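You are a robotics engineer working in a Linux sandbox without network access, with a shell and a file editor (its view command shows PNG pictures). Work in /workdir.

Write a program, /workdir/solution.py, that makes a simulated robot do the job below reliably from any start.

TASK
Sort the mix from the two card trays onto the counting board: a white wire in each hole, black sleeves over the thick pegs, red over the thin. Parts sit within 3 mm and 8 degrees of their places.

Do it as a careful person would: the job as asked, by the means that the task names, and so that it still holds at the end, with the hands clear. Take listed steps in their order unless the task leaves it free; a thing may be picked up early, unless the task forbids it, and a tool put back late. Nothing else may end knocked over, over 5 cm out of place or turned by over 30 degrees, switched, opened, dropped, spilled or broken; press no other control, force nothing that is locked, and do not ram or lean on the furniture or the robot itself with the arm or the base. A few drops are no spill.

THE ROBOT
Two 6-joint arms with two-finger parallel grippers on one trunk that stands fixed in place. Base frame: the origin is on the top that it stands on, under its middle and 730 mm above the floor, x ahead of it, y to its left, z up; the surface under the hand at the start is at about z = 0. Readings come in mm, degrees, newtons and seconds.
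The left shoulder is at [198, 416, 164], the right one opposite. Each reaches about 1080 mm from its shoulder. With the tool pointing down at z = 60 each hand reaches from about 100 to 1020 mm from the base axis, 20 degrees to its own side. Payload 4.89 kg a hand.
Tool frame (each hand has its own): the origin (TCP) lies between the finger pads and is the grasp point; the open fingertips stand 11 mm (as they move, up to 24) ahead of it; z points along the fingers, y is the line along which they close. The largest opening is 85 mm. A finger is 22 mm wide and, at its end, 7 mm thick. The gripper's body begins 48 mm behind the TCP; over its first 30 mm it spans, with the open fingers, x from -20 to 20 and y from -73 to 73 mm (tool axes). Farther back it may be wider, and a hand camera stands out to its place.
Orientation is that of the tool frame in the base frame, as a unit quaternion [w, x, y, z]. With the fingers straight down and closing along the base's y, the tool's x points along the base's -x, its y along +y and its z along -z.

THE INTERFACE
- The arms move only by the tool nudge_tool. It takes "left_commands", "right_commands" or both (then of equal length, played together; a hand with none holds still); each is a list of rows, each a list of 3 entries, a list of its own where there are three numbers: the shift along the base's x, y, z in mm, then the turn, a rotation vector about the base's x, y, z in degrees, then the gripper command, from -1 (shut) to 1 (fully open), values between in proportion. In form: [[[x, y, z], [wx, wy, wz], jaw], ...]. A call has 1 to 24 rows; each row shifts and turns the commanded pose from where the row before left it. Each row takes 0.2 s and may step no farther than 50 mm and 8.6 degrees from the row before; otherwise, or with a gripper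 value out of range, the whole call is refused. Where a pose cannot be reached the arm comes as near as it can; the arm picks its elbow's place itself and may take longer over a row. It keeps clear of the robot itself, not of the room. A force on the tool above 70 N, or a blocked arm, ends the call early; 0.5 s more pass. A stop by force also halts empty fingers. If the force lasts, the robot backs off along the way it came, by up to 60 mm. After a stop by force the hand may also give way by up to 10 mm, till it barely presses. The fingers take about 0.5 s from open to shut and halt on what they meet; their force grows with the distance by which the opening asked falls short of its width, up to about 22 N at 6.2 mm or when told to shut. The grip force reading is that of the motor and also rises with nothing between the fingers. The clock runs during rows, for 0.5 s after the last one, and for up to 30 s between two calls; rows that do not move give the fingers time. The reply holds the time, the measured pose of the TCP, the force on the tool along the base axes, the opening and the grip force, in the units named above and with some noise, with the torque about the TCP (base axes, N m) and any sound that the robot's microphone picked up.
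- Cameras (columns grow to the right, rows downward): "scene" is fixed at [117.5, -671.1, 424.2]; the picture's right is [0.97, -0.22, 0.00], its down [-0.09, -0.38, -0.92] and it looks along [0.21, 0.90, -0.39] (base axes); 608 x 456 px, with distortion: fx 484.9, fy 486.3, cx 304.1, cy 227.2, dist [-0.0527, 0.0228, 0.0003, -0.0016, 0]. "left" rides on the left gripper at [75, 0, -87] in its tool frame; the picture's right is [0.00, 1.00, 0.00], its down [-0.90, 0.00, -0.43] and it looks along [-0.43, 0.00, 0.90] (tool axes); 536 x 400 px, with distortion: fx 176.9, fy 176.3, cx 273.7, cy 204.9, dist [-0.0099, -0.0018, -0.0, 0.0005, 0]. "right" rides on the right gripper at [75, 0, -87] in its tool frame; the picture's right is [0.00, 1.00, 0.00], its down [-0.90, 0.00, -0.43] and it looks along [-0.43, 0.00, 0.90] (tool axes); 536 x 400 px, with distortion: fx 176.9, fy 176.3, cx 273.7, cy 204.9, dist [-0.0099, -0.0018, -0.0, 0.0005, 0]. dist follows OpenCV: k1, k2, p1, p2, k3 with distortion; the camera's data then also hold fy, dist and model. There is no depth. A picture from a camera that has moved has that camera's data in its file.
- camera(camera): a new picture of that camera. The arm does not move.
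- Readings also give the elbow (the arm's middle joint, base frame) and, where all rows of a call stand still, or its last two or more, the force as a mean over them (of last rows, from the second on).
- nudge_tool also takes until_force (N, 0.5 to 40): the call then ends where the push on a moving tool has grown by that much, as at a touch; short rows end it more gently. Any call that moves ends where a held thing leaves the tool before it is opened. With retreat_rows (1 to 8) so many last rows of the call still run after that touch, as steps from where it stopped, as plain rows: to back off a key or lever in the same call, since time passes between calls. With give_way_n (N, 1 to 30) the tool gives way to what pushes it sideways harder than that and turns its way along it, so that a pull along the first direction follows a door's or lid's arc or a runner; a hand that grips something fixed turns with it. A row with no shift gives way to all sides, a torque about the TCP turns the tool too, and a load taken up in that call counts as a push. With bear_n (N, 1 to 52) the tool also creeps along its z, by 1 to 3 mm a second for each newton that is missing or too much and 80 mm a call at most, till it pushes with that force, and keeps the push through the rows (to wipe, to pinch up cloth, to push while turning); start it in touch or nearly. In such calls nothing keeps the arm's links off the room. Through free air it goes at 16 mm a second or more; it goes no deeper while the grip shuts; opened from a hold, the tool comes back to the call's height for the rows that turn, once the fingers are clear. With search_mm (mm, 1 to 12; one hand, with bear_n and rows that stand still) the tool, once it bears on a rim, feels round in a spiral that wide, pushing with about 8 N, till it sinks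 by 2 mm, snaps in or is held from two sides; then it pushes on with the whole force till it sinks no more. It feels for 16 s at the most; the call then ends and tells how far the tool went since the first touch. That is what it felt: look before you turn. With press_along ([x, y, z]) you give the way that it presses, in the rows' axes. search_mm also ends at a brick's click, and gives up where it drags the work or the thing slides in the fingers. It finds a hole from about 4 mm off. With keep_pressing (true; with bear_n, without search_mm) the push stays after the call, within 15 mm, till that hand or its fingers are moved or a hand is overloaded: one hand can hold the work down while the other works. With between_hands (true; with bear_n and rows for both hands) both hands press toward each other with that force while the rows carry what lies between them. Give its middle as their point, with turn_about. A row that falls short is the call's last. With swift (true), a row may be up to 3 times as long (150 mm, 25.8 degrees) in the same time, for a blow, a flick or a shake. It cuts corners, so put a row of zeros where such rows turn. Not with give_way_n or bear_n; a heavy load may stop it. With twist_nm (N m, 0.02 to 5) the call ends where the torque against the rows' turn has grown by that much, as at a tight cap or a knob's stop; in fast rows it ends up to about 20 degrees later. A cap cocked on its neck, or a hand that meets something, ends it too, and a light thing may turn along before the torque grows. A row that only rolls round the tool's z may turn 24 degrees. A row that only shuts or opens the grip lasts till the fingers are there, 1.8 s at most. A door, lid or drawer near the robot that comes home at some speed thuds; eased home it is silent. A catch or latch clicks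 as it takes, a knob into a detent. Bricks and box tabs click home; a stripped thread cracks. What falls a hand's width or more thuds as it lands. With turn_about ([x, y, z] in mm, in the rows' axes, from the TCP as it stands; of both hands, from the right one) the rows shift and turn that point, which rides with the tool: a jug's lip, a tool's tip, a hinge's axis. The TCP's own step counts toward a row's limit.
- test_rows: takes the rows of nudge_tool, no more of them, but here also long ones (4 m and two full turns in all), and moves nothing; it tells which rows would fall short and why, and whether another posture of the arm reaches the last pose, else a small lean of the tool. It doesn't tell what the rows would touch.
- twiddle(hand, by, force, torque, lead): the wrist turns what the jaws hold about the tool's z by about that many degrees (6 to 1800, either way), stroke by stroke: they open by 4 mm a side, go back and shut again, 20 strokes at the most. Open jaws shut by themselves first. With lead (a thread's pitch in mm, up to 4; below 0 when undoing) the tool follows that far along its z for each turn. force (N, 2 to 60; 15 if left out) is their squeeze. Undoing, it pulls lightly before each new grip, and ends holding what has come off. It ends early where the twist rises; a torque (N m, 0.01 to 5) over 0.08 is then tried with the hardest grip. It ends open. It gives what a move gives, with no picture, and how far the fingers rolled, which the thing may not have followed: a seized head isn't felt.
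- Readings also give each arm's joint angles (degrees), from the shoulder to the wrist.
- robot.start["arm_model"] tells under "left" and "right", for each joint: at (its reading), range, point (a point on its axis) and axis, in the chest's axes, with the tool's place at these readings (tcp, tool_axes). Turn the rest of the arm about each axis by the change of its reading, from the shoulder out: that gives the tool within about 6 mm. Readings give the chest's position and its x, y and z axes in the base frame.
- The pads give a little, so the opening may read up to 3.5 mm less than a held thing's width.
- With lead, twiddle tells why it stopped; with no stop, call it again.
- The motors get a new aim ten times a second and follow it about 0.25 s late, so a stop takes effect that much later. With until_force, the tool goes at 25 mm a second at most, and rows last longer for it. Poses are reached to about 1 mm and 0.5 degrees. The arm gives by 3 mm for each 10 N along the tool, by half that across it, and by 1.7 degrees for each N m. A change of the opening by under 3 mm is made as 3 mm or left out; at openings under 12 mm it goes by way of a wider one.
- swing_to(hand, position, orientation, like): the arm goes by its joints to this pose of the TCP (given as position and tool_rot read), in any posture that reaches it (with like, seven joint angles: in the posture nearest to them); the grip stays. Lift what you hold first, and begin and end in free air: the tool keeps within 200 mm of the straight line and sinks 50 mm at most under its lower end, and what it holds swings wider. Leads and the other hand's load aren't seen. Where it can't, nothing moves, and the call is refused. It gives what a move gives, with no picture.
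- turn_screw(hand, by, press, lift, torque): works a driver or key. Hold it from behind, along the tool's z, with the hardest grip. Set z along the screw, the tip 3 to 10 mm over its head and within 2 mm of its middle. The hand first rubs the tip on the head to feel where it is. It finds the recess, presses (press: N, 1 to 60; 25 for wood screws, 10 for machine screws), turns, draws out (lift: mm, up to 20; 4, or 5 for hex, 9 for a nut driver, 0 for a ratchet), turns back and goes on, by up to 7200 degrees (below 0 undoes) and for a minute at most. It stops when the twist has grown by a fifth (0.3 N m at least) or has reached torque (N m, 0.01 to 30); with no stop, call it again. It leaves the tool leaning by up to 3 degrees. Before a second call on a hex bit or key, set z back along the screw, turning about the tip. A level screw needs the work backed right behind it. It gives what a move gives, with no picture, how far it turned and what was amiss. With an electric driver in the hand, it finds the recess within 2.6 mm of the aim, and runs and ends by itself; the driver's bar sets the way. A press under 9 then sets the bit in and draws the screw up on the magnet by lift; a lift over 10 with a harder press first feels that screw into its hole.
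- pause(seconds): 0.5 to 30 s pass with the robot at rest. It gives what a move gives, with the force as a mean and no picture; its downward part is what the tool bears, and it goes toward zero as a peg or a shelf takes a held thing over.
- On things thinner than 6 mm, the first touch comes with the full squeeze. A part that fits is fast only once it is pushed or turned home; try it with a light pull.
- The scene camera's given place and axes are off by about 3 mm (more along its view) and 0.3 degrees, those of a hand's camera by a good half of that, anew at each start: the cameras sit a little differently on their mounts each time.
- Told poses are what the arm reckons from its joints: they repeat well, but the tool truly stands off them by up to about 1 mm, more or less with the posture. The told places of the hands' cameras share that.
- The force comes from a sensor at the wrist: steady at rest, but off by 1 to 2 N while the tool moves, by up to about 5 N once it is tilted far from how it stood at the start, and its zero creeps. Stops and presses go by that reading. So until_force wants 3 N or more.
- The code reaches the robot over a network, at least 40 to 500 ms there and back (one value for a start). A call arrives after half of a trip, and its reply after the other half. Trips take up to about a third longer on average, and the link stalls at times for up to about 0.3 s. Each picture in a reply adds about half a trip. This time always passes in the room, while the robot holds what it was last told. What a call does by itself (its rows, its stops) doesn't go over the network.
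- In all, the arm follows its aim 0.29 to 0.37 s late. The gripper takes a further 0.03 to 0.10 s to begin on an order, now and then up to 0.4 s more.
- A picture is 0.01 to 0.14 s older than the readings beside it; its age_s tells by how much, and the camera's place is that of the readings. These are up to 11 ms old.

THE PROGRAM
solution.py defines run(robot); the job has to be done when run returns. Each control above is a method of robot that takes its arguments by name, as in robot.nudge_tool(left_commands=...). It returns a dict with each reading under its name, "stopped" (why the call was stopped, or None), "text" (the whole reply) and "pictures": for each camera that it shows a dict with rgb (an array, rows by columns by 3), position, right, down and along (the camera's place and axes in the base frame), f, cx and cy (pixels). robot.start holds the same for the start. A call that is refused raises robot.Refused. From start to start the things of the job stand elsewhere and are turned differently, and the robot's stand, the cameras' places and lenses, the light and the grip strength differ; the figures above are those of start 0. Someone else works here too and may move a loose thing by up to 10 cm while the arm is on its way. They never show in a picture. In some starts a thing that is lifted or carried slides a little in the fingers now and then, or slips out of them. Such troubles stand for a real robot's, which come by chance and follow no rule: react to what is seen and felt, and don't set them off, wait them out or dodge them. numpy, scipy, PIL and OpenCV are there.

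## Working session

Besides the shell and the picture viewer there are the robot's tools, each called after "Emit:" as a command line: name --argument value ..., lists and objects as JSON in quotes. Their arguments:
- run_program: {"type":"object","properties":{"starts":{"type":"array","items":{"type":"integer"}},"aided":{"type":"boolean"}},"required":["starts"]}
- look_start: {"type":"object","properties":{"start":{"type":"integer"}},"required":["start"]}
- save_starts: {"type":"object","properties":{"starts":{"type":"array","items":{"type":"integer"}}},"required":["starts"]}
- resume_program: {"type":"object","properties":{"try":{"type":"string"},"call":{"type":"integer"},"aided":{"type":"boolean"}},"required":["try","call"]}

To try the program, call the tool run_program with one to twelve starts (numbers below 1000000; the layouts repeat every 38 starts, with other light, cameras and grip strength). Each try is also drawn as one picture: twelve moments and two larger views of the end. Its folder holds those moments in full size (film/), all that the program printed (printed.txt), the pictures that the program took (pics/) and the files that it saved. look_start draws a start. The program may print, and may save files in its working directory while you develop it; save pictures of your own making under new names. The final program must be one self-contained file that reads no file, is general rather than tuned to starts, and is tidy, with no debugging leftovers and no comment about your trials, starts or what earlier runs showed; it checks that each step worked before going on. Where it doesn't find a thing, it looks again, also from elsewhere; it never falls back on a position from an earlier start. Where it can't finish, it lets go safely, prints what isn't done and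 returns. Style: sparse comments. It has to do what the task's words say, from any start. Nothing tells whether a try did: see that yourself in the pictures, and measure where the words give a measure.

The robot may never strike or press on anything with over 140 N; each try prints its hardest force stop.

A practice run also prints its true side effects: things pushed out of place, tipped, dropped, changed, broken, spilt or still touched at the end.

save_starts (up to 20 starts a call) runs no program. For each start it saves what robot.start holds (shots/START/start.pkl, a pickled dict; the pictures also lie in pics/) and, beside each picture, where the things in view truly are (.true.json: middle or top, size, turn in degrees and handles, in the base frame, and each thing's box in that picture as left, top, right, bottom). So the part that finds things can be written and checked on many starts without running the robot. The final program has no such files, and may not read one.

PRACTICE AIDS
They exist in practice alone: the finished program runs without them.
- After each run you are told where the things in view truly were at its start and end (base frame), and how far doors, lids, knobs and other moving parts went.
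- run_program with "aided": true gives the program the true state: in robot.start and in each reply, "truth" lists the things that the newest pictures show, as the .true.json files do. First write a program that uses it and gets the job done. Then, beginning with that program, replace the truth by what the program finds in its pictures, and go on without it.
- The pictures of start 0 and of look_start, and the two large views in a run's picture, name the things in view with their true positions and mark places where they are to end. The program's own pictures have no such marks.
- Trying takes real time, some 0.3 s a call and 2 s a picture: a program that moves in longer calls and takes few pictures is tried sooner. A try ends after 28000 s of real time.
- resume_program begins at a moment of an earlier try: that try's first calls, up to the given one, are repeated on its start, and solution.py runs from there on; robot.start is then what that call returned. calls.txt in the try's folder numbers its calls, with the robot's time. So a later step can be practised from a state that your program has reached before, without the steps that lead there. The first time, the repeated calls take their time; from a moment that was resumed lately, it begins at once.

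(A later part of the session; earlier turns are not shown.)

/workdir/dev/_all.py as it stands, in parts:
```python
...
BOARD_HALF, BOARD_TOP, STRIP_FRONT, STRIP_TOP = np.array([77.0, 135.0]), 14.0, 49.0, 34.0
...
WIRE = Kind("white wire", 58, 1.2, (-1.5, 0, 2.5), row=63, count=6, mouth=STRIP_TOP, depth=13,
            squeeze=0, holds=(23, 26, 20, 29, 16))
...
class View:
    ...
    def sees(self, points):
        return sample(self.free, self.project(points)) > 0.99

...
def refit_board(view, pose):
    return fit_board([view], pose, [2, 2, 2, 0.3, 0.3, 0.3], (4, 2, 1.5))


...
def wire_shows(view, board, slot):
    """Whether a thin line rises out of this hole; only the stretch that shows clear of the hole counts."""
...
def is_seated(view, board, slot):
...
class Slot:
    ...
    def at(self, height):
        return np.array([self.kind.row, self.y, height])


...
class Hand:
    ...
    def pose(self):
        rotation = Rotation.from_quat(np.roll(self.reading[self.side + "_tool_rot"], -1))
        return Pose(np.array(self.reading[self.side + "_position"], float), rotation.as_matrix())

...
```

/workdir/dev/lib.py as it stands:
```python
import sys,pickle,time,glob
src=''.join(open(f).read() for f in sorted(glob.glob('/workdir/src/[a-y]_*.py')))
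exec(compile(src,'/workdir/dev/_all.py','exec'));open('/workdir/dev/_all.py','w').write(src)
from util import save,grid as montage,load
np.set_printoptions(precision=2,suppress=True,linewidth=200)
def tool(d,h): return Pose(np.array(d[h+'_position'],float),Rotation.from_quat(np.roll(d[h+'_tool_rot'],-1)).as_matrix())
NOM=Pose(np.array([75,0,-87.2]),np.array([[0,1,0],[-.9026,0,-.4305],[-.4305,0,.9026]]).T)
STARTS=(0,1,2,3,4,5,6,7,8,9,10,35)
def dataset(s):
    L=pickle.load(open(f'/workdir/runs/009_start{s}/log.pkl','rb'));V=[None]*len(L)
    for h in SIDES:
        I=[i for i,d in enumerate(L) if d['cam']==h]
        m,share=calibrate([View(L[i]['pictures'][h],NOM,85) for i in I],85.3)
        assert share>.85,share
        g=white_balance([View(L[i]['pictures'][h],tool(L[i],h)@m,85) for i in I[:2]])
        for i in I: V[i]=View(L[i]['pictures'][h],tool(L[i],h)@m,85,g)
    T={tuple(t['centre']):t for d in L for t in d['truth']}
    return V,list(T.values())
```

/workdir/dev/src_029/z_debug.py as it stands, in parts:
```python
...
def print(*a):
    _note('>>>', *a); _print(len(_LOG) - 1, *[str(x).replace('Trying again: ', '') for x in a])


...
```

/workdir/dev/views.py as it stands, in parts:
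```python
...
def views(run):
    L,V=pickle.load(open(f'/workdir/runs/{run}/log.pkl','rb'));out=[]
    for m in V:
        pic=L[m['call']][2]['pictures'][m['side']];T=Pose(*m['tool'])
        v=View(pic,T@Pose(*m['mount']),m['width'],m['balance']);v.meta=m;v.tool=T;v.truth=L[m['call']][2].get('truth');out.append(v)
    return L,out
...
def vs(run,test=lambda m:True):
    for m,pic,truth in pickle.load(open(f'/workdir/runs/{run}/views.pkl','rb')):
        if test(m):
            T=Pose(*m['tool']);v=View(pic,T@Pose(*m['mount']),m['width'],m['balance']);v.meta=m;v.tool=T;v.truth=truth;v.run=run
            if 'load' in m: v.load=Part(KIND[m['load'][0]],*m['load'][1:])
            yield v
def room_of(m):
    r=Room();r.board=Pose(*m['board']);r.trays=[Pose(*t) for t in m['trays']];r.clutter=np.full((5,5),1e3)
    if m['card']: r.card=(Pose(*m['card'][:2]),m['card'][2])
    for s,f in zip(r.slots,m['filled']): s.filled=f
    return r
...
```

View /workdir/v/a.png

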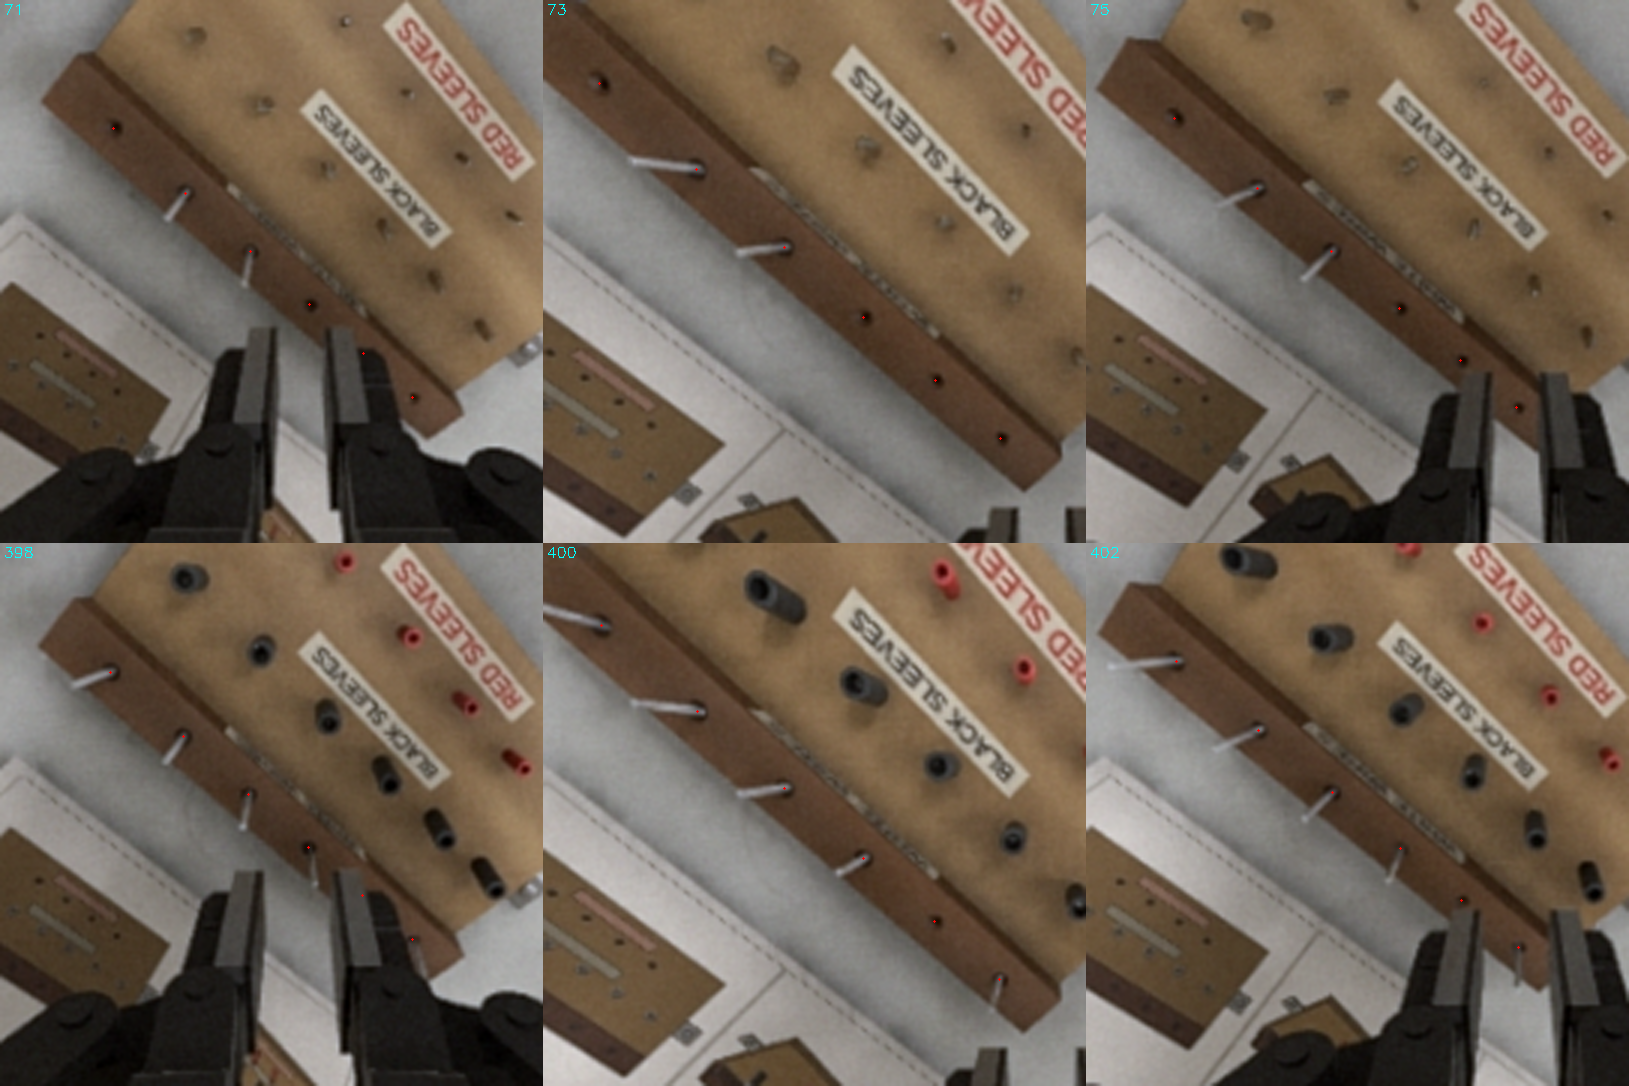

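```bash
cd /workdir/dev; cat > t34.py <<'EOF'
from views import *
import os
runs=[r for r in sorted(os.listdir('/workdir/runs')) if r[:3] in sys.argv[1].split(',')]
R=[]
for run in runs:
    if not os.path.exists(f'/workdir/runs/{run}/views.pkl'): continue
    for v in vs(run,lambda m:m['fn']=='look_down' and abs(m['tool'][0][2]-190)<3):
        m=v.meta;room=room_of(m);b,sh=refit_board(v,room.board)
        for i,s in enumerate(room.slots):
            vis=v.sees(b([s.at(s.kind.mouth),s.at(BOARD_TOP+s.kind.length)])).all()
            r=is_seated(v,b,s);sight=b(s.at(34))-v.pose.p
            d=(wire_shows.debug,0,0) if s.kind is WIRE else is_seated.debug
            R.append((run,m['call'],i,s.kind.name[0],s.filled,vis,bool(r),-sight[2]/np.linalg.norm(sight[:2]),d,sh))
pickle.dump(R,open('insp.pkl','wb'))
for k in 'wbr':
    S=[r for r in R if r[3]==k]
    print(k,len(S),'hidden',sum(not r[5] for r in S),'pos',sum(r[4] and r[5] for r in S),'neg',sum(not r[4] and r[5] for r in S))
    for r in S:
        if r[5] and r[4]!=r[6]: print('  ',r[:7],round(r[7],1),np.round(r[8],2),round(r[9],2))
EOF
time python3 t34.py 027,029,034,026,025,024
```

```text
w 2340 hidden 276 pos 1853 neg 211
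   ('025_start15', 76, 2, 'w', True, np.True_, False) 2.3 [0. 0. 0.] 0.71
   ('025_start15', 76, 4, 'w', True, np.True_, False) 1.5 [0. 0. 0.] 0.71
   ('025_start15', 76, 5, 'w', True, np.True_, False) 1.2 [0.05 0.   0.  ] 0.71
   ('025_start15', 78, 2, 'w', True, np.True_, False) 2.0 [0.01 0.   0.  ] 0.79
   ('025_start15', 78, 4, 'w', True, np.True_, False) 2.6 [0.04 0.   0.  ] 0.79
   ('025_start15', 78, 5, 'w', True, np.True_, False) 2.3 [0.02 0.   0.  ] 0.79
   ('025_start15', 80, 4, 'w', True, np.True_, False) 1.7 [0.02 0.   0.  ] 0.71
   ('025_start15', 80, 5, 'w', True, np.True_, False) 1.5 [0.07 0.   0.  ] 0.71
   ('025_start15', 139, 2, 'w', True, np.True_, False) 2.3 [0.02 0.   0.  ] 0.7
   ('025_start15', 139, 4, 'w', True, np.True_, False) 1.5 [0. 0. 0.] 0.7
   ('025_start15', 139, 5, 'w', True, np.True_, False) 1.2 [0.02 0.   0.  ] 0.7
   ('025_start15', 141, 2, 'w', True, np.True_, False) 2.0 [0.02 0.   0.  ] 0.78
   ('025_start15', 141, 4, 'w', True, np.True_, False) 2.6 [0. 0. 0.] 0.78
   ('025_start15', 141, 5, 'w', True, np.True_, False) 2.3 [0.03 0.   0.  ] 0.78
   ('025_start15', 143, 4, 'w', True, np.True_, False) 1.7 [0. 0. 0.] 0.62
   ('025_start15', 143, 5, 'w', True, np.True_, False) 1.4 [0.06 0.   0.  ] 0.62
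   ('025_start15', 223, 2, 'w', True, np.True_, False) 2.3 [0.01 0.   0.  ] 0.67
   ('025_start15', 223, 4, 'w', True, np.True_, False) 1.5 [0. 0. 0.] 0.67
   ('025_start15', 223, 5, 'w', True, np.True_, False) 1.2 [0.02 0.   0.  ] 0.67
   ('025_start15', 225, 2, 'w', True, np.True_, False) 2.0 [0.03 0.   0.  ] 0.73
   ('025_start15', 225, 4, 'w', True, np.True_, False) 2.5 [0.02 0.   0.  ] 0.73
   ('025_start15', 225, 5, 'w', True, np.True_, False) 2.3 [0.01 0.   0.  ] 0.73
   ('025_start15', 227, 4, 'w', True, np.True_, False) 1.7 [0. 0. 0.] 0.63
   ('025_start15', 227, 5, 'w', True, np.True_, False) 1.5 [0.05 0.   0.  ] 0.63
   ('025_start15', 260, 2, 'w', True, np.True_, False) 2.3 [0. 0. 0.] 0.7
   ('025_start15', 260, 5, 'w', True, np.True_, False) 1.2 [0.05 0.   0.  ] 0.7
   ('025_start15', 262, 2, 'w', True, np.True_, False) 2.0 [0.01 0.   0.  ] 0.71
   ('025_start15', 262, 5, 'w', True, np.True_, False) 2.3 [0. 0. 0.] 0.71
   ('025_start15', 264, 5, 'w', True, np.True_, False) 1.5 [0.06 0.   0.  ] 0.6
   ('025_start15', 375, 2, 'w', True, np.True_, False) 2.3 [0.05 0.   0.  ] 0.7
   ('025_start15', 375, 4, 'w', True, np.True_, False) 1.5 [0. 0. 0.] 0.7
   ('025_start15', 375, 5, 'w', True, np.True_, False) 1.2 [0.05 0.   0.  ] 0.7
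   ('025_start15', 377, 2, 'w', True, np.True_, False) 2.0 [0. 0. 0.] 0.75
   ('025_start15', 377, 4, 'w', True, np.True_, False) 2.5 [0.04 0.   0.  ] 0.75
   ('025_start15', 377, 5, 'w', True, np.True_, False) 2.3 [0. 0. 0.] 0.75
   ('025_start15', 379, 4, 'w', True, np.True_, False) 1.7 [0.01 0.   0.  ] 0.62
   ('025_start15', 379, 5, 'w', True, np.True_, False) 1.5 [0.03 0.   0.  ] 0.62
   ('025_start15', 461, 4, 'w', True, np.True_, False) 1.5 [0. 0. 0.] 0.64
   ('025_start15', 461, 5, 'w', True, np.True_, False) 1.2 [0.05 0.   0.  ] 0.64
   ('025_start15', 463, 4, 'w', True, np.True_, False) 2.5 [0. 0. 0.] 0.78
   ('025_start15', 463, 5, 'w', True, np.True_, False) 2.3 [0.03 0.   0.  ] 0.78
   ('025_start15', 465, 4, 'w', True, np.True_, False) 1.7 [0. 0. 0.] 0.61
   ('025_start15', 465, 5, 'w', True, np.True_, False) 1.5 [0.1 0.  0. ] 0.61
   ('025_start15', 727, 2, 'w', True, np.True_, False) 2.3 [0.04 0.   0.  ] 0.59
   ('025_start15', 727, 4, 'w', True, np.True_, False) 1.5 [0.02 0.   0.  ] 0.59
   ('025_start15', 727, 5, 'w', True, np.True_, False) 1.2 [0.02 0.   0.  ] 0.59
   ('025_start15', 729, 2, 'w', True, np.True_, False) 2.0 [0. 0. 0.] 0.7
   ('025_start15', 729, 4, 'w', True, np.True_, False) 2.6 [0.02 0.   0.  ] 0.7
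   ('025_start15', 729, 5, 'w', True, np.True_, False) 2.3 [0.02 0.   0.  ] 0.7
   ('025_start15', 731, 4, 'w', True, np.True_, False) 1.7 [0. 0. 0.] 0.54
   ('025_start15', 731, 5, 'w', True, np.True_, False) 1.5 [0.05 0.   0.  ] 0.54
   ('025_start15', 884, 2, 'w', True, np.True_, False) 2.3 [0.03 0.   0.  ] 0.7
   ('025_start15', 884, 4, 'w', True, np.True_, False) 1.5 [0. 0. 0.] 0.7
   ('025_start15', 884, 5, 'w', True, np.True_, False) 1.2 [0.05 0.   0.  ] 0.7
   ('025_start15', 886, 2, 'w', True, np.True_, False) 2.0 [0.01 0.   0.  ] 0.77
   ('025_start15', 886, 4, 'w', True, np.True_, False) 2.6 [0. 0. 0.] 0.77
   ('025_start15', 886, 5, 'w', True, np.True_, False) 2.3 [0.01 0.   0.  ] 0.77
   ('025_start15', 888, 4, 'w', True, np.True_, False) 1.7 [0. 0. 0.] 0.69
   ('025_start15', 888, 5, 'w', True, np.True_, False) 1.4 [0.07 0.   0.  ] 0.69
   ('025_start15', 1041, 2, 'w', True, np.True_, False) 2.3 [0.02 0.   0.  ] 0.61
   ('025_start15', 1041, 4, 'w', True, np.True_, False) 1.5 [0. 0. 0.] 0.61
   ('025_start15', 1041, 5, 'w', True, np.True_, False) 1.2 [0.04 0.   0.  ] 0.61
   ('025_start15', 1043, 2, 'w', True, np.True_, False) 2.0 [0.01 0.   0.  ] 0.73
   ('025_start15', 1043, 4, 'w', True, np.True_, False) 2.5 [0.03 0.   0.  ] 0.73
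   ('025_start15', 1043, 5, 'w', True, np.True_, False) 2.3 [0. 0. 0.] 0.73
   ('025_start15', 1045, 4, 'w', True, np.True_, False) 1.7 [0. 0. 0.] 0.7
   ('025_start15', 1045, 5, 'w', True, np.True_, False) 1.5 [0.1 0.  0. ] 0.7
   ('025_start22', 142, 0, 'w', True, np.True_, False) 2.3 [0. 0. 0.] 0.82
   ('025_start22', 142, 1, 'w', True, np.True_, False) 2.6 [0.06 0.   0.  ] 0.82
   ('025_start22', 142, 2, 'w', True, np.True_, False) 2.4 [0.04 0.   0.  ] 0.82
   ('025_start22', 142, 3, 'w', True, np.True_, False) 2.0 [0.06 0.   0.  ] 0.82
   ('025_start22', 142, 5, 'w', True, np.True_, False) 1.3 [0.02 0.   0.  ] 0.82
   ('025_start22', 144, 0, 'w', True, np.True_, False) 1.3 [0.03 0.   0.  ] 0.86
   ('025_start22', 144, 1, 'w', True, np.True_, False) 1.6 [0.02 0.   0.  ] 0.86
   ('025_start22', 144, 2, 'w', True, np.True_, False) 2.0 [0. 0. 0.] 0.86
   ('025_start22', 144, 3, 'w', True, np.True_, False) 2.5 [0.01 0.   0.  ] 0.86
   ('025_start22', 144, 5, 'w', True, np.True_, False) 2.4 [0. 0. 0.] 0.86
   ('025_start22', 146, 0, 'w', True, np.True_, False) 1.5 [0.04 0.   0.  ] 0.83
   ('025_start22', 146, 1, 'w', True, np.True_, False) 1.8 [0.03 0.   0.  ] 0.83
   ('025_start22', 146, 5, 'w', True, np.True_, False) 1.5 [0. 0. 0.] 0.83
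   ('025_start22', 316, 1, 'w', True, np.True_, False) 2.6 [0.02 0.   0.  ] 0.81
   ('025_start22', 316, 2, 'w', True, np.True_, False) 2.4 [0.02 0.   0.  ] 0.81
   ('025_start22', 316, 3, 'w', True, np.True_, False) 2.0 [0.04 0.   0.  ] 0.81
   ('025_start22', 316, 5, 'w', True, np.True_, False) 1.3 [0.02 0.   0.  ] 0.81
   ('025_start22', 318, 1, 'w', True, np.True_, False) 1.6 [0.06 0.   0.  ] 0.86
   ('025_start22', 318, 2, 'w', True, np.True_, False) 2.0 [0. 0. 0.] 0.86
   ('025_start22', 318, 3, 'w', True, np.True_, False) 2.4 [0.02 0.   0.  ] 0.86
   ('025_start22', 318, 5, 'w', True, np.True_, False) 2.4 [0. 0. 0.] 0.86
   ('025_start22', 320, 1, 'w', True, np.True_, False) 1.8 [0.02 0.   0.  ] 0.88
   ('025_start22', 320, 5, 'w', True, np.True_, False) 1.5 [0. 0. 0.] 0.88
   ('025_start22', 533, 1, 'w', True, np.True_, False) 2.6 [0. 0. 0.] 0.8
   ('025_start22', 533, 2, 'w', True, np.True_, False) 2.4 [0.03 0.   0.  ] 0.8
   ('025_start22', 533, 3, 'w', True, np.True_, False) 2.0 [0.03 0.   0.  ] 0.8
   ('025_start22', 533, 5, 'w', True, np.True_, False) 1.3 [0. 0. 0.] 0.8
   ('025_start22', 535, 1, 'w', True, np.True_, False) 1.6 [0.04 0.   0.  ] 0.87
   ('025_start22', 535, 2, 'w', True, np.True_, False) 2.0 [0. 0. 0.] 0.87
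   ('025_start22', 535, 3, 'w', True, np.True_, False) 2.4 [0. 0. 0.] 0.87
   ('025_start22', 535, 5, 'w', True, np.True_, False) 2.4 [0.02 0.   0.  ] 0.87
   ('025_start22', 537, 1, 'w', True, np.True_, False) 1.8 [0. 0. 0.] 0.9
   ('025_start22', 537, 5, 'w', True, np.True_, False) 1.5 [0.01 0.   0.  ] 0.9
   ('025_start22', 557, 1, 'w', True, np.True_, False) 2.6 [0.01 0.   0.  ] 0.78
   ('025_start22', 557, 2, 'w', True, np.True_, False) 2.4 [0.04 0.   0.  ] 0.78
   ('025_start22', 557, 3, 'w', True, np.True_, False) 2.0 [0.02 0.   0.  ] 0.78
   ('025_start22', 557, 5, 'w', True, np.True_, False) 1.3 [0.03 0.   0.  ] 0.78
   ('025_start22', 559, 1, 'w', True, np.True_, False) 1.6 [0.02 0.   0.  ] 0.8
   ('025_start22', 559, 2, 'w', True, np.True_, False) 2.0 [0. 0. 0.] 0.8
   ('025_start22', 559, 3, 'w', True, np.True_, False) 2.4 [0.03 0.   0.  ] 0.8
   ('025_start22', 559, 5, 'w', True, np.True_, False) 2.4 [0. 0. 0.] 0.8
   ('025_start22', 561, 1, 'w', True, np.True_, False) 1.8 [0.01 0.   0.  ] 0.82
   ('025_start22', 561, 5, 'w', True, np.True_, False) 1.5 [0. 0. 0.] 0.82
   ('025_start22', 569, 1, 'w', True, np.True_, False) 2.6 [0.03 0.   0.  ] 0.78
   ('025_start22', 569, 2, 'w', True, np.True_, False) 2.4 [0.03 0.   0.  ] 0.78
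   ('025_start22', 569, 3, 'w', True, np.True_, False) 2.0 [0. 0. 0.] 0.78
   ('025_start22', 569, 5, 'w', True, np.True_, False) 1.3 [0.07 0.   0.  ] 0.78
   ('025_start22', 571, 1, 'w', True, np.True_, False) 1.6 [0.05 0.   0.  ] 0.83
   ('025_start22', 571, 2, 'w', True, np.True_, False) 2.0 [0. 0. 0.] 0.83
   ('025_start22', 571, 3, 'w', True, np.True_, False) 2.5 [0.04 0.   0.  ] 0.83
   ('025_start22', 571, 5, 'w', True, np.True_, False) 2.4 [0.07 0.   0.  ] 0.83
   ('025_start22', 573, 1, 'w', True, np.True_, False) 1.8 [0.01 0.   0.  ] 0.79
   ('025_start22', 573, 5, 'w', True, np.True_, False) 1.5 [0.08 0.   0.  ] 0.79
   ('025_start22', 579, 1, 'w', True, np.True_, False) 2.6 [0.01 0.   0.  ] 0.84
   ('025_start22', 579, 2, 'w', True, np.True_, False) 2.4 [0.04 0.   0.  ] 0.84
   ('025_start22', 579, 3, 'w', True, np.True_, False) 1.9 [0. 0. 0.] 0.84
   ('025_start22', 579, 5, 'w', True, np.True_, False) 1.3 [0.04 0.   0.  ] 0.84
   ('025_start22', 581, 1, 'w', True, np.True_, False) 1.6 [0.02 0.   0.  ] 0.81
   ('025_start22', 581, 2, 'w', True, np.True_, False) 2.0 [0. 0. 0.] 0.81
   ('025_start22', 581, 3, 'w', True, np.True_, False) 2.5 [0.05 0.   0.  ] 0.81
   ('025_start22', 581, 5, 'w', True, np.True_, False) 2.4 [0. 0. 0.] 0.81
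   ('025_start22', 583, 1, 'w', True, np.True_, False) 1.8 [0.04 0.   0.  ] 0.9
   ('025_start22', 583, 5, 'w', True, np.True_, False) 1.5 [0. 0. 0.] 0.9
   ('025_start22', 587, 1, 'w', True, np.True_, False) 2.6 [0.01 0.   0.  ] 0.86
   ('025_start22', 587, 2, 'w', True, np.True_, False) 2.4 [0.03 0.   0.  ] 0.86
   ('025_start22', 587, 3, 'w', True, np.True_, False) 2.0 [0. 0. 0.] 0.86
   ('025_start22', 587, 5, 'w', True, np.True_, False) 1.3 [0.1 0.  0. ] 0.86
   ('025_start22', 589, 1, 'w', True, np.True_, False) 1.6 [0.06 0.   0.  ] 0.78
   ('025_start22', 589, 2, 'w', True, np.True_, False) 2.0 [0. 0. 0.] 0.78
   ('025_start22', 589, 3, 'w', True, np.True_, False) 2.4 [0. 0. 0.] 0.78
   ('025_start22', 589, 5, 'w', True, np.True_, False) 2.4 [0.03 0.   0.  ] 0.78
   ('025_start22', 591, 1, 'w', True, np.True_, False) 1.8 [0.04 0.   0.  ] 0.83
   ('025_start22', 591, 5, 'w', True, np.True_, False) 1.5 [0.05 0.   0.  ] 0.83
   ('025_start22', 593, 1, 'w', True, np.True_, False) 2.6 [0. 0. 0.] 0.82
   ('025_start22', 593, 2, 'w', True, np.True_, False) 2.4 [0.03 0.   0.  ] 0.82
   ('025_start22', 593, 3, 'w', True, np.True_, False) 2.0 [0. 0. 0.] 0.82
   ('025_start22', 595, 1, 'w', True, np.True_, False) 1.6 [0.02 0.   0.  ] 0.76
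   ('025_start22', 595, 2, 'w', True, np.True_, False) 2.0 [0. 0. 0.] 0.76
   ('025_start22', 595, 3, 'w', True, np.True_, False) 2.4 [0.01 0.   0.  ] 0.76
   ('025_start22', 597, 1, 'w', True, np.True_, False) 1.8 [0.01 0.   0.  ] 0.87
   ('025_start22', 599, 1, 'w', True, np.True_, False) 2.6 [0.03 0.   0.  ] 0.84
   ('025_start22', 599, 2, 'w', True, np.True_, False) 2.4 [0.04 0.   0.  ] 0.84
   ('025_start22', 599, 3, 'w', True, np.True_, False) 2.0 [0. 0. 0.] 0.84
   ('025_start22', 599, 5, 'w', True, np.True_, False) 1.3 [0.04 0.   0.  ] 0.84
   ('025_start22', 601, 1, 'w', True, np.True_, False) 1.6 [0.04 0.   0.  ] 0.88
   ('025_start22', 601, 2, 'w', True, np.True_, False) 2.0 [0.04 0.   0.  ] 0.88
   ('025_start22', 601, 3, 'w', True, np.True_, False) 2.4 [0.04 0.   0.  ] 0.88
   ('025_start22', 601, 5, 'w', True, np.True_, False) 2.3 [0. 0. 0.] 0.88
   ('025_start22', 603, 1, 'w', True, np.True_, False) 1.8 [0.02 0.   0.  ] 0.88
   ('025_start22', 603, 5, 'w', True, np.True_, False) 1.5 [0.03 0.   0.  ] 0.88
   ('025_start23', 63, 1, 'w', True, np.True_, False) 2.6 [0. 0. 0.] 0.69
   ('025_start23', 63, 2, 'w', True, np.True_, False) 2.4 [0.02 0.   0.  ] 0.69
   ('025_start23', 63, 3, 'w', True, np.True_, False) 2.0 [0. 0. 0.] 0.69
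   ('025_start23', 63, 4, 'w', True, np.True_, False) 1.6 [0. 0. 0.] 0.69
   ('025_start23', 63, 5, 'w', True, np.True_, False) 1.3 [0.05 0.   0.  ] 0.69
   ('025_start23', 65, 1, 'w', True, np.True_, False) 1.6 [0.01 0.   0.  ] 0.75
   ('025_start23', 65, 2, 'w', True, np.True_, False) 2.0 [0.02 0.   0.  ] 0.75
   ('025_start23', 65, 3, 'w', True, np.True_, False) 2.4 [0.01 0.   0.  ] 0.75
   ('025_start23', 65, 4, 'w', True, np.True_, False) 2.6 [0.01 0.   0.  ] 0.75
   ('025_start23', 65, 5, 'w', True, np.True_, False) 2.4 [0. 0. 0.] 0.75
   ('025_start23', 67, 1, 'w', True, np.True_, False) 1.7 [0.02 0.   0.  ] 0.68
   ('025_start23', 67, 4, 'w', True, np.True_, False) 1.8 [0. 0. 0.] 0.68
   ('025_start23', 67, 5, 'w', True, np.True_, False) 1.5 [0. 0. 0.] 0.68
   ('025_start23', 166, 2, 'w', True, np.True_, False) 2.4 [0. 0. 0.] 0.66
   ('025_start23', 166, 3, 'w', True, np.True_, False) 2.0 [0. 0. 0.] 0.66
   ('025_start23', 166, 5, 'w', True, np.True_, False) 1.3 [0.04 0.   0.  ] 0.66
   ('025_start23', 168, 2, 'w', True, np.True_, False) 2.0 [0.01 0.   0.  ] 0.73
   ('025_start23', 168, 3, 'w', True, np.True_, False) 2.4 [0. 0. 0.] 0.73
   ('025_start23', 168, 5, 'w', True, np.True_, False) 2.4 [0. 0. 0.] 0.73
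   ('025_start23', 170, 5, 'w', True, np.True_, False) 1.5 [0. 0. 0.] 0.7
   ('025_start23', 236, 2, 'w', True, np.True_, False) 2.4 [0.02 0.   0.  ] 0.69
   ('025_start23', 236, 3, 'w', True, np.True_, False) 2.0 [0.01 0.   0.  ] 0.69
   ('025_start23', 236, 5, 'w', True, np.True_, False) 1.3 [0.02 0.   0.  ] 0.69
   ('025_start23', 238, 2, 'w', True, np.True_, False) 2.0 [0. 0. 0.] 0.7
   ('025_start23', 238, 3, 'w', True, np.True_, False) 2.4 [0. 0. 0.] 0.7
   ('025_start23', 238, 5, 'w', True, np.True_, False) 2.4 [0.04 0.   0.  ] 0.7
   ('025_start23', 240, 5, 'w', True, np.True_, False) 1.5 [0. 0. 0.] 0.59
   ('025_start23', 273, 2, 'w', True, np.True_, False) 2.4 [0.01 0.   0.  ] 0.67
   ('025_start23', 273, 3, 'w', True, np.True_, False) 2.0 [0.01 0.   0.  ] 0.67
   ('025_start23', 273, 5, 'w', True, np.True_, False) 1.3 [0.02 0.   0.  ] 0.67
   ('025_start23', 275, 2, 'w', True, np.True_, False) 1.9 [0. 0. 0.] 0.71
   ('025_start23', 275, 3, 'w', True, np.True_, False) 2.4 [0.02 0.   0.  ] 0.71
   ('025_start23', 275, 5, 'w', True, np.True_, False) 2.4 [0. 0. 0.] 0.71
   ('025_start23', 277, 5, 'w', True, np.True_, False) 1.5 [0. 0. 0.] 0.66
   ('025_start23', 577, 2, 'w', True, np.True_, False) 2.4 [0.02 0.   0.  ] 0.59
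   ('025_start23', 577, 3, 'w', True, np.True_, False) 2.0 [0.02 0.   0.  ] 0.59
   ('025_start23', 577, 5, 'w', True, np.True_, False) 1.3 [0.06 0.   0.  ] 0.59
   ('025_start23', 579, 2, 'w', True, np.True_, False) 1.9 [0. 0. 0.] 0.66
   ('025_start23', 579, 3, 'w', True, np.True_, False) 2.4 [0. 0. 0.] 0.66
   ('025_start23', 579, 5, 'w', True, np.True_, False) 2.4 [0. 0. 0.] 0.66
   ('025_start23', 581, 5, 'w', True, np.True_, False) 1.5 [0. 0. 0.] 0.64
   ('025_start23', 683, 3, 'w', True, np.True_, False) 2.0 [0. 0. 0.] 0.65
   ('025_start23', 683, 5, 'w', True, np.True_, False) 1.3 [0.03 0.   0.  ] 0.65
   ('025_start23', 685, 3, 'w', True, np.True_, False) 2.4 [0.02 0.   0.  ] 0.7
   ('025_start23', 685, 5, 'w', True, np.True_, False) 2.4 [0. 0. 0.] 0.7
   ('025_start23', 687, 5, 'w', True, np.True_, False) 1.5 [0. 0. 0.] 0.51
   ('025_start23', 898, 2, 'w', True, np.True_, False) 2.4 [0. 0. 0.] 0.72
   ('025_start23', 900, 2, 'w', True, np.True_, False) 1.9 [0. 0. 0.] 0.78
   ('025_start25', 98, 1, 'w', True, np.True_, False) 2.6 [0.06 0.   0.  ] 0.87
   ('025_start25', 98, 2, 'w', True, np.True_, False) 2.4 [0.04 0.   0.  ] 0.87
   ('025_start25', 98, 3, 'w', True, np.True_, False) 2.0 [0.02 0.   0.  ] 0.87
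   ('025_start25', 98, 4, 'w', True, np.True_, False) 1.6 [0. 0. 0.] 0.87
   ('025_start25', 98, 5, 'w', True, np.True_, False) 1.3 [0.04 0.   0.  ] 0.87
   ('025_start25', 100, 1, 'w', True, np.True_, False) 1.6 [0.05 0.   0.  ] 0.76
   ('025_start25', 100, 2, 'w', True, np.True_, False) 1.9 [0.01 0.   0.  ] 0.76
   ('025_start25', 100, 3, 'w', True, np.True_, False) 2.4 [0.06 0.   0.  ] 0.76
   ('025_start25', 100, 4, 'w', True, np.True_, False) 2.7 [0.02 0.   0.  ] 0.76
   ('025_start25', 100, 5, 'w', True, np.True_, False) 2.4 [0. 0. 0.] 0.76
   ('025_start25', 102, 1, 'w', True, np.True_, False) 1.7 [0.02 0.   0.  ] 0.83
   ('025_start25', 102, 4, 'w', True, np.True_, False) 1.8 [0.03 0.   0.  ] 0.83
   ('025_start25', 102, 5, 'w', True, np.True_, False) 1.5 [0. 0. 0.] 0.83
   ('025_start25', 335, 1, 'w', True, np.True_, False) 2.6 [0. 0. 0.] 0.76
   ('025_start25', 335, 2, 'w', True, np.True_, False) 2.5 [0.02 0.   0.  ] 0.76
   ('025_start25', 335, 3, 'w', True, np.True_, False) 2.0 [0. 0. 0.] 0.76
   ('025_start25', 335, 4, 'w', True, np.True_, False) 1.6 [0. 0. 0.] 0.76
   ('025_start25', 335, 5, 'w', True, np.True_, False) 1.3 [0. 0. 0.] 0.76
   ('025_start25', 337, 1, 'w', True, np.True_, False) 1.5 [0.05 0.   0.  ] 0.83
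   ('025_start25', 337, 2, 'w', True, np.True_, False) 1.9 [0.01 0.   0.  ] 0.83
   ('025_start25', 337, 3, 'w', True, np.True_, False) 2.4 [0. 0. 0.] 0.83
   ('025_start25', 337, 4, 'w', True, np.True_, False) 2.6 [0.04 0.   0.  ] 0.83
   ('025_start25', 337, 5, 'w', True, np.True_, False) 2.4 [0. 0. 0.] 0.83
   ('025_start25', 339, 1, 'w', True, np.True_, False) 1.7 [0. 0. 0.] 0.87
   ('025_start25', 339, 4, 'w', True, np.True_, False) 1.8 [0. 0. 0.] 0.87
   ('025_start25', 339, 5, 'w', True, np.True_, False) 1.5 [0. 0. 0.] 0.87
   ('025_start25', 359, 1, 'w', True, np.True_, False) 2.7 [0.02 0.   0.  ] 0.8
   ('025_start25', 359, 2, 'w', True, np.True_, False) 2.5 [0.03 0.   0.  ] 0.8
   ('025_start25', 359, 3, 'w', True, np.True_, False) 2.0 [0. 0. 0.] 0.8
   ('025_start25', 359, 4, 'w', True, np.True_, False) 1.6 [0. 0. 0.] 0.8
   ('025_start25', 359, 5, 'w', True, np.True_, False) 1.3 [0.04 0.   0.  ] 0.8
   ('025_start25', 361, 1, 'w', True, np.True_, False) 1.5 [0.01 0.   0.  ] 0.86
   ('025_start25', 361, 2, 'w', True, np.True_, False) 1.9 [0. 0. 0.] 0.86
   ('025_start25', 361, 3, 'w', True, np.True_, False) 2.4 [0.04 0.   0.  ] 0.86
   ('025_start25', 361, 4, 'w', True, np.True_, False) 2.6 [0.02 0.   0.  ] 0.86
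   ('025_start25', 361, 5, 'w', True, np.True_, False) 2.4 [0.02 0.   0.  ] 0.86
   ('025_start25', 363, 1, 'w', True, np.True_, False) 1.7 [0.03 0.   0.  ] 0.88
   ('025_start25', 363, 4, 'w', True, np.True_, False) 1.8 [0. 0. 0.] 0.88
   ('025_start25', 363, 5, 'w', True, np.True_, False) 1.5 [0. 0. 0.] 0.88
   ('025_start25', 458, 1, 'w', True, np.True_, False) 2.6 [0.03 0.   0.  ] 0.75
   ('025_start25', 458, 2, 'w', True, np.True_, False) 2.4 [0.04 0.   0.  ] 0.75
   ('025_start25', 458, 3, 'w', True, np.True_, False) 2.0 [0. 0. 0.] 0.75
   ('025_start25', 458, 4, 'w', True, np.True_, False) 1.6 [0. 0. 0.] 0.75
   ('025_start25', 458, 5, 'w', True, np.True_, False) 1.3 [0. 0. 0.] 0.75
   ('025_start25', 460, 1, 'w', True, np.True_, False) 1.5 [0.06 0.   0.  ] 0.79
   ('025_start25', 460, 2, 'w', True, np.True_, False) 1.9 [0.02 0.   0.  ] 0.79
   ('025_start25', 460, 3, 'w', True, np.True_, False) 2.4 [0.01 0.   0.  ] 0.79
   ('025_start25', 460, 4, 'w', True, np.True_, False) 2.6 [0.03 0.   0.  ] 0.79
   ('025_start25', 460, 5, 'w', True, np.True_, False) 2.4 [0.02 0.   0.  ] 0.79
   ('025_start25', 462, 1, 'w', True, np.True_, False) 1.7 [0. 0. 0.] 0.84
   ('025_start25', 462, 4, 'w', True, np.True_, False) 1.8 [0. 0. 0.] 0.84
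   ('025_start25', 462, 5, 'w', True, np.True_, False) 1.5 [0. 0. 0.] 0.84
   ('025_start25', 489, 1, 'w', True, np.True_, False) 2.6 [0.02 0.   0.  ] 0.76
   ('025_start25', 489, 2, 'w', True, np.True_, False) 2.5 [0. 0. 0.] 0.76
   ('025_start25', 489, 3, 'w', True, np.True_, False) 2.0 [0.02 0.   0.  ] 0.76
   ('025_start25', 489, 4, 'w', True, np.True_, False) 1.6 [0. 0. 0.] 0.76
   ('025_start25', 491, 1, 'w', True, np.True_, False) 1.6 [0.03 0.   0.  ] 0.82
   ('025_start25', 491, 2, 'w', True, np.True_, False) 2.0 [0.03 0.   0.  ] 0.82
   ('025_start25', 491, 3, 'w', True, np.True_, False) 2.4 [0. 0. 0.] 0.82
   ('025_start25', 491, 4, 'w', True, np.True_, False) 2.6 [0. 0. 0.] 0.82
   ('025_start25', 493, 1, 'w', True, np.True_, False) 1.7 [0.06 0.   0.  ] 0.91
   ('025_start25', 493, 4, 'w', True, np.True_, False) 1.8 [0. 0. 0.] 0.91
   ('025_start26', 54, 5, 'w', False, np.True_, True) 1.3 [0.36 0.   0.  ] 0.7
   ('025_start26', 108, 1, 'w', True, np.True_, False) 2.6 [0.02 0.   0.  ] 0.66
   ('025_start26', 108, 2, 'w', True, np.True_, False) 2.4 [0.01 0.   0.  ] 0.66
   ('025_start26', 108, 3, 'w', True, np.True_, False) 2.0 [0. 0. 0.] 0.66
   ('025_start26', 108, 4, 'w', True, np.True_, False) 1.6 [0. 0. 0.] 0.66
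   ('025_start26', 110, 1, 'w', True, np.True_, False) 1.6 [0.03 0.   0.  ] 0.69
   ('025_start26', 110, 2, 'w', True, np.True_, False) 2.0 [0.03 0.   0.  ] 0.69
   ('025_start26', 110, 3, 'w', True, np.True_, False) 2.4 [0.01 0.   0.  ] 0.69
   ('025_start26', 110, 4, 'w', True, np.True_, False) 2.6 [0.04 0.   0.  ] 0.69
   ('025_start26', 110, 5, 'w', True, np.True_, False) 2.3 [0. 0. 0.] 0.69
   ('025_start26', 112, 1, 'w', True, np.True_, False) 1.8 [0.03 0.   0.  ] 0.68
   ('025_start26', 112, 4, 'w', True, np.True_, False) 1.8 [0. 0. 0.] 0.68
   ('025_start26', 112, 5, 'w', True, np.True_, False) 1.5 [0. 0. 0.] 0.68
   ('025_start26', 204, 1, 'w', True, np.True_, False) 2.6 [0.01 0.   0.  ] 0.63
   ('025_start26', 204, 2, 'w', True, np.True_, False) 2.4 [0.02 0.   0.  ] 0.63
   ('025_start26', 204, 3, 'w', True, np.True_, False) 2.0 [0. 0. 0.] 0.63
   ('025_start26', 204, 4, 'w', True, np.True_, False) 1.6 [0. 0. 0.] 0.63
   ('025_start26', 206, 1, 'w', True, np.True_, False) 1.6 [0. 0. 0.] 0.78
   ('025_start26', 206, 2, 'w', True, np.True_, False) 2.0 [0.02 0.   0.  ] 0.78
   ('025_start26', 206, 3, 'w', True, np.True_, False) 2.5 [0.01 0.   0.  ] 0.78
   ('025_start26', 206, 4, 'w', True, np.True_, False) 2.6 [0.03 0.   0.  ] 0.78
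   ('025_start26', 206, 5, 'w', True, np.True_, False) 2.4 [0. 0. 0.] 0.78
   ('025_start26', 208, 1, 'w', True, np.True_, False) 1.8 [0.01 0.   0.  ] 0.71
   ('025_start26', 208, 4, 'w', True, np.True_, False) 1.8 [0.04 0.   0.  ] 0.71
   ('025_start26', 208, 5, 'w', True, np.True_, False) 1.5 [0. 0. 0.] 0.71
   ('025_start26', 290, 1, 'w', True, np.True_, False) 2.6 [0.04 0.   0.  ] 0.68
   ('025_start26', 290, 2, 'w', True, np.True_, False) 2.4 [0.03 0.   0.  ] 0.68
   ('025_start26', 290, 3, 'w', True, np.True_, False) 2.0 [0.02 0.   0.  ] 0.68
   ('025_start26', 290, 4, 'w', True, np.True_, False) 1.6 [0. 0. 0.] 0.68
   ('025_start26', 292, 1, 'w', True, np.True_, False) 1.6 [0.03 0.   0.  ] 0.7
   ('025_start26', 292, 2, 'w', True, np.True_, False) 2.0 [0. 0. 0.] 0.7
   ('025_start26', 292, 3, 'w', True, np.True_, False) 2.4 [0.03 0.   0.  ] 0.7
   ('025_start26', 292, 4, 'w', True, np.True_, False) 2.6 [0. 0. 0.] 0.7
   ('025_start26', 292, 5, 'w', True, np.True_, False) 2.3 [0. 0. 0.] 0.7
   ('025_start26', 294, 1, 'w', True, np.True_, False) 1.8 [0.01 0.   0.  ] 0.64
   ('025_start26', 294, 4, 'w', True, np.True_, False) 1.8 [0. 0. 0.] 0.64
   ('025_start26', 294, 5, 'w', True, np.True_, False) 1.5 [0. 0. 0.] 0.64
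   ('025_start26', 338, 1, 'w', True, np.True_, False) 2.6 [0. 0. 0.] 0.66
   ('025_start26', 338, 2, 'w', True, np.True_, False) 2.4 [0.02 0.   0.  ] 0.66
   ('025_start26', 338, 3, 'w', True, np.True_, False) 2.0 [0. 0. 0.] 0.66
   ('025_start26', 338, 4, 'w', True, np.True_, False) 1.6 [0. 0. 0.] 0.66
   ('025_start26', 340, 1, 'w', True, np.True_, False) 1.6 [0.01 0.   0.  ] 0.69
   ('025_start26', 340, 2, 'w', True, np.True_, False) 2.0 [0. 0. 0.] 0.69
   ('025_start26', 340, 3, 'w', True, np.True_, False) 2.5 [0.02 0.   0.  ] 0.69
   ('025_start26', 340, 4, 'w', True, np.True_, False) 2.7 [0.01 0.   0.  ] 0.69
   ('025_start26', 340, 5, 'w', True, np.True_, False) 2.4 [0. 0. 0.] 0.69
   ('025_start26', 342, 1, 'w', True, np.True_, False) 1.8 [0.03 0.   0.  ] 0.71
   ('025_start26', 342, 4, 'w', True, np.True_, False) 1.8 [0. 0. 0.] 0.71
   ('025_start26', 342, 5, 'w', True, np.True_, False) 1.5 [0.06 0.   0.  ] 0.71
   ('025_start26', 359, 1, 'w', True, np.True_, False) 2.6 [0.03 0.   0.  ] 0.67
   ('025_start26', 359, 2, 'w', True, np.True_, False) 2.4 [0.03 0.   0.  ] 0.67
   ('025_start26', 359, 3, 'w', True, np.True_, False) 2.0 [0. 0. 0.] 0.67
   ('025_start26', 359, 4, 'w', True, np.True_, False) 1.6 [0. 0. 0.] 0.67
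   ('025_start26', 361, 1, 'w', True, np.True_, False) 1.6 [0.06 0.   0.  ] 0.69
   ('025_start26', 361, 2, 'w', True, np.True_, False) 2.0 [0.02 0.   0.  ] 0.69
   ('025_start26', 361, 3, 'w', True, np.True_, False) 2.4 [0.03 0.   0.  ] 0.69
   ('025_start26', 361, 4, 'w', True, np.True_, False) 2.6 [0.05 0.   0.  ] 0.69
   ('025_start26', 361, 5, 'w', True, np.True_, False) 2.3 [0. 0. 0.] 0.69
   ('025_start26', 363, 1, 'w', True, np.True_, False) 1.8 [0.02 0.   0.  ] 0.67
   ('025_start26', 363, 4, 'w', True, np.True_, False) 1.8 [0. 0. 0.] 0.67
   ('025_start26', 363, 5, 'w', True, np.True_, False) 1.5 [0. 0. 0.] 0.67
   ('025_start26', 448, 1, 'w', True, np.True_, False) 2.6 [0.08 0.   0.  ] 0.64
   ('025_start26', 448, 2, 'w', True, np.True_, False) 2.4 [0. 0. 0.] 0.64
   ('025_start26', 448, 3, 'w', True, np.True_, False) 2.0 [0. 0. 0.] 0.64
   ('025_start26', 448, 4, 'w', True, np.True_, False) 1.6 [0. 0. 0.] 0.64
   ('025_start26', 450, 1, 'w', True, np.True_, False) 1.6 [0.02 0.   0.  ] 0.8
   ('025_start26', 450, 2, 'w', True, np.True_, False) 2.0 [0.02 0.   0.  ] 0.8
   ('025_start26', 450, 3, 'w', True, np.True_, False) 2.5 [0.02 0.   0.  ] 0.8
   ('025_start26', 450, 4, 'w', True, np.True_, False) 2.6 [0.01 0.   0.  ] 0.8
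   ('025_start26', 450, 5, 'w', True, np.True_, False) 2.4 [0. 0. 0.] 0.8
   ('025_start26', 452, 1, 'w', True, np.True_, False) 1.8 [0.04 0.   0.  ] 0.69
   ('025_start26', 452, 4, 'w', True, np.True_, False) 1.8 [0. 0. 0.] 0.69
   ('025_start26', 452, 5, 'w', True, np.True_, False) 1.5 [0. 0. 0.] 0.69
   ('034_start19024', 389, 5, 'w', True, np.True_, False) 1.3 [0.14 0.   0.  ] 0.66
   ('034_start19453', 400, 4, 'w', True, np.True_, False) 2.7 [0.04 0.   0.  ] 0.82
b 2340 hidden 13 pos 1611 neg 716
   ('027_start8015', 234, 7, 'b', False, np.True_, True) 6.8 [0.55 0.93 0.23] 0.82
   ('027_start8015', 236, 7, 'b', False, np.True_, True) 2.1 [0.61 0.93 0.49] 0.86
   ('027_start8015', 238, 7, 'b', False, np.True_, True) 3.1 [0.6  0.94 0.34] 0.83
   ('027_start8015', 339, 8, 'b', False, np.True_, True) 3.8 [0.57 0.91 0.48] 0.82
   ('027_start8015', 341, 8, 'b', False, np.True_, True) 3.3 [0.57 0.92 0.47] 0.85
   ('027_start8015', 343, 8, 'b', False, np.True_, True) 3.8 [0.58 0.93 0.53] 0.84
r 1560 hidden 0 pos 885 neg 675
real	1m40.512s
user	1m37.661s
sys	0m1.894s
```

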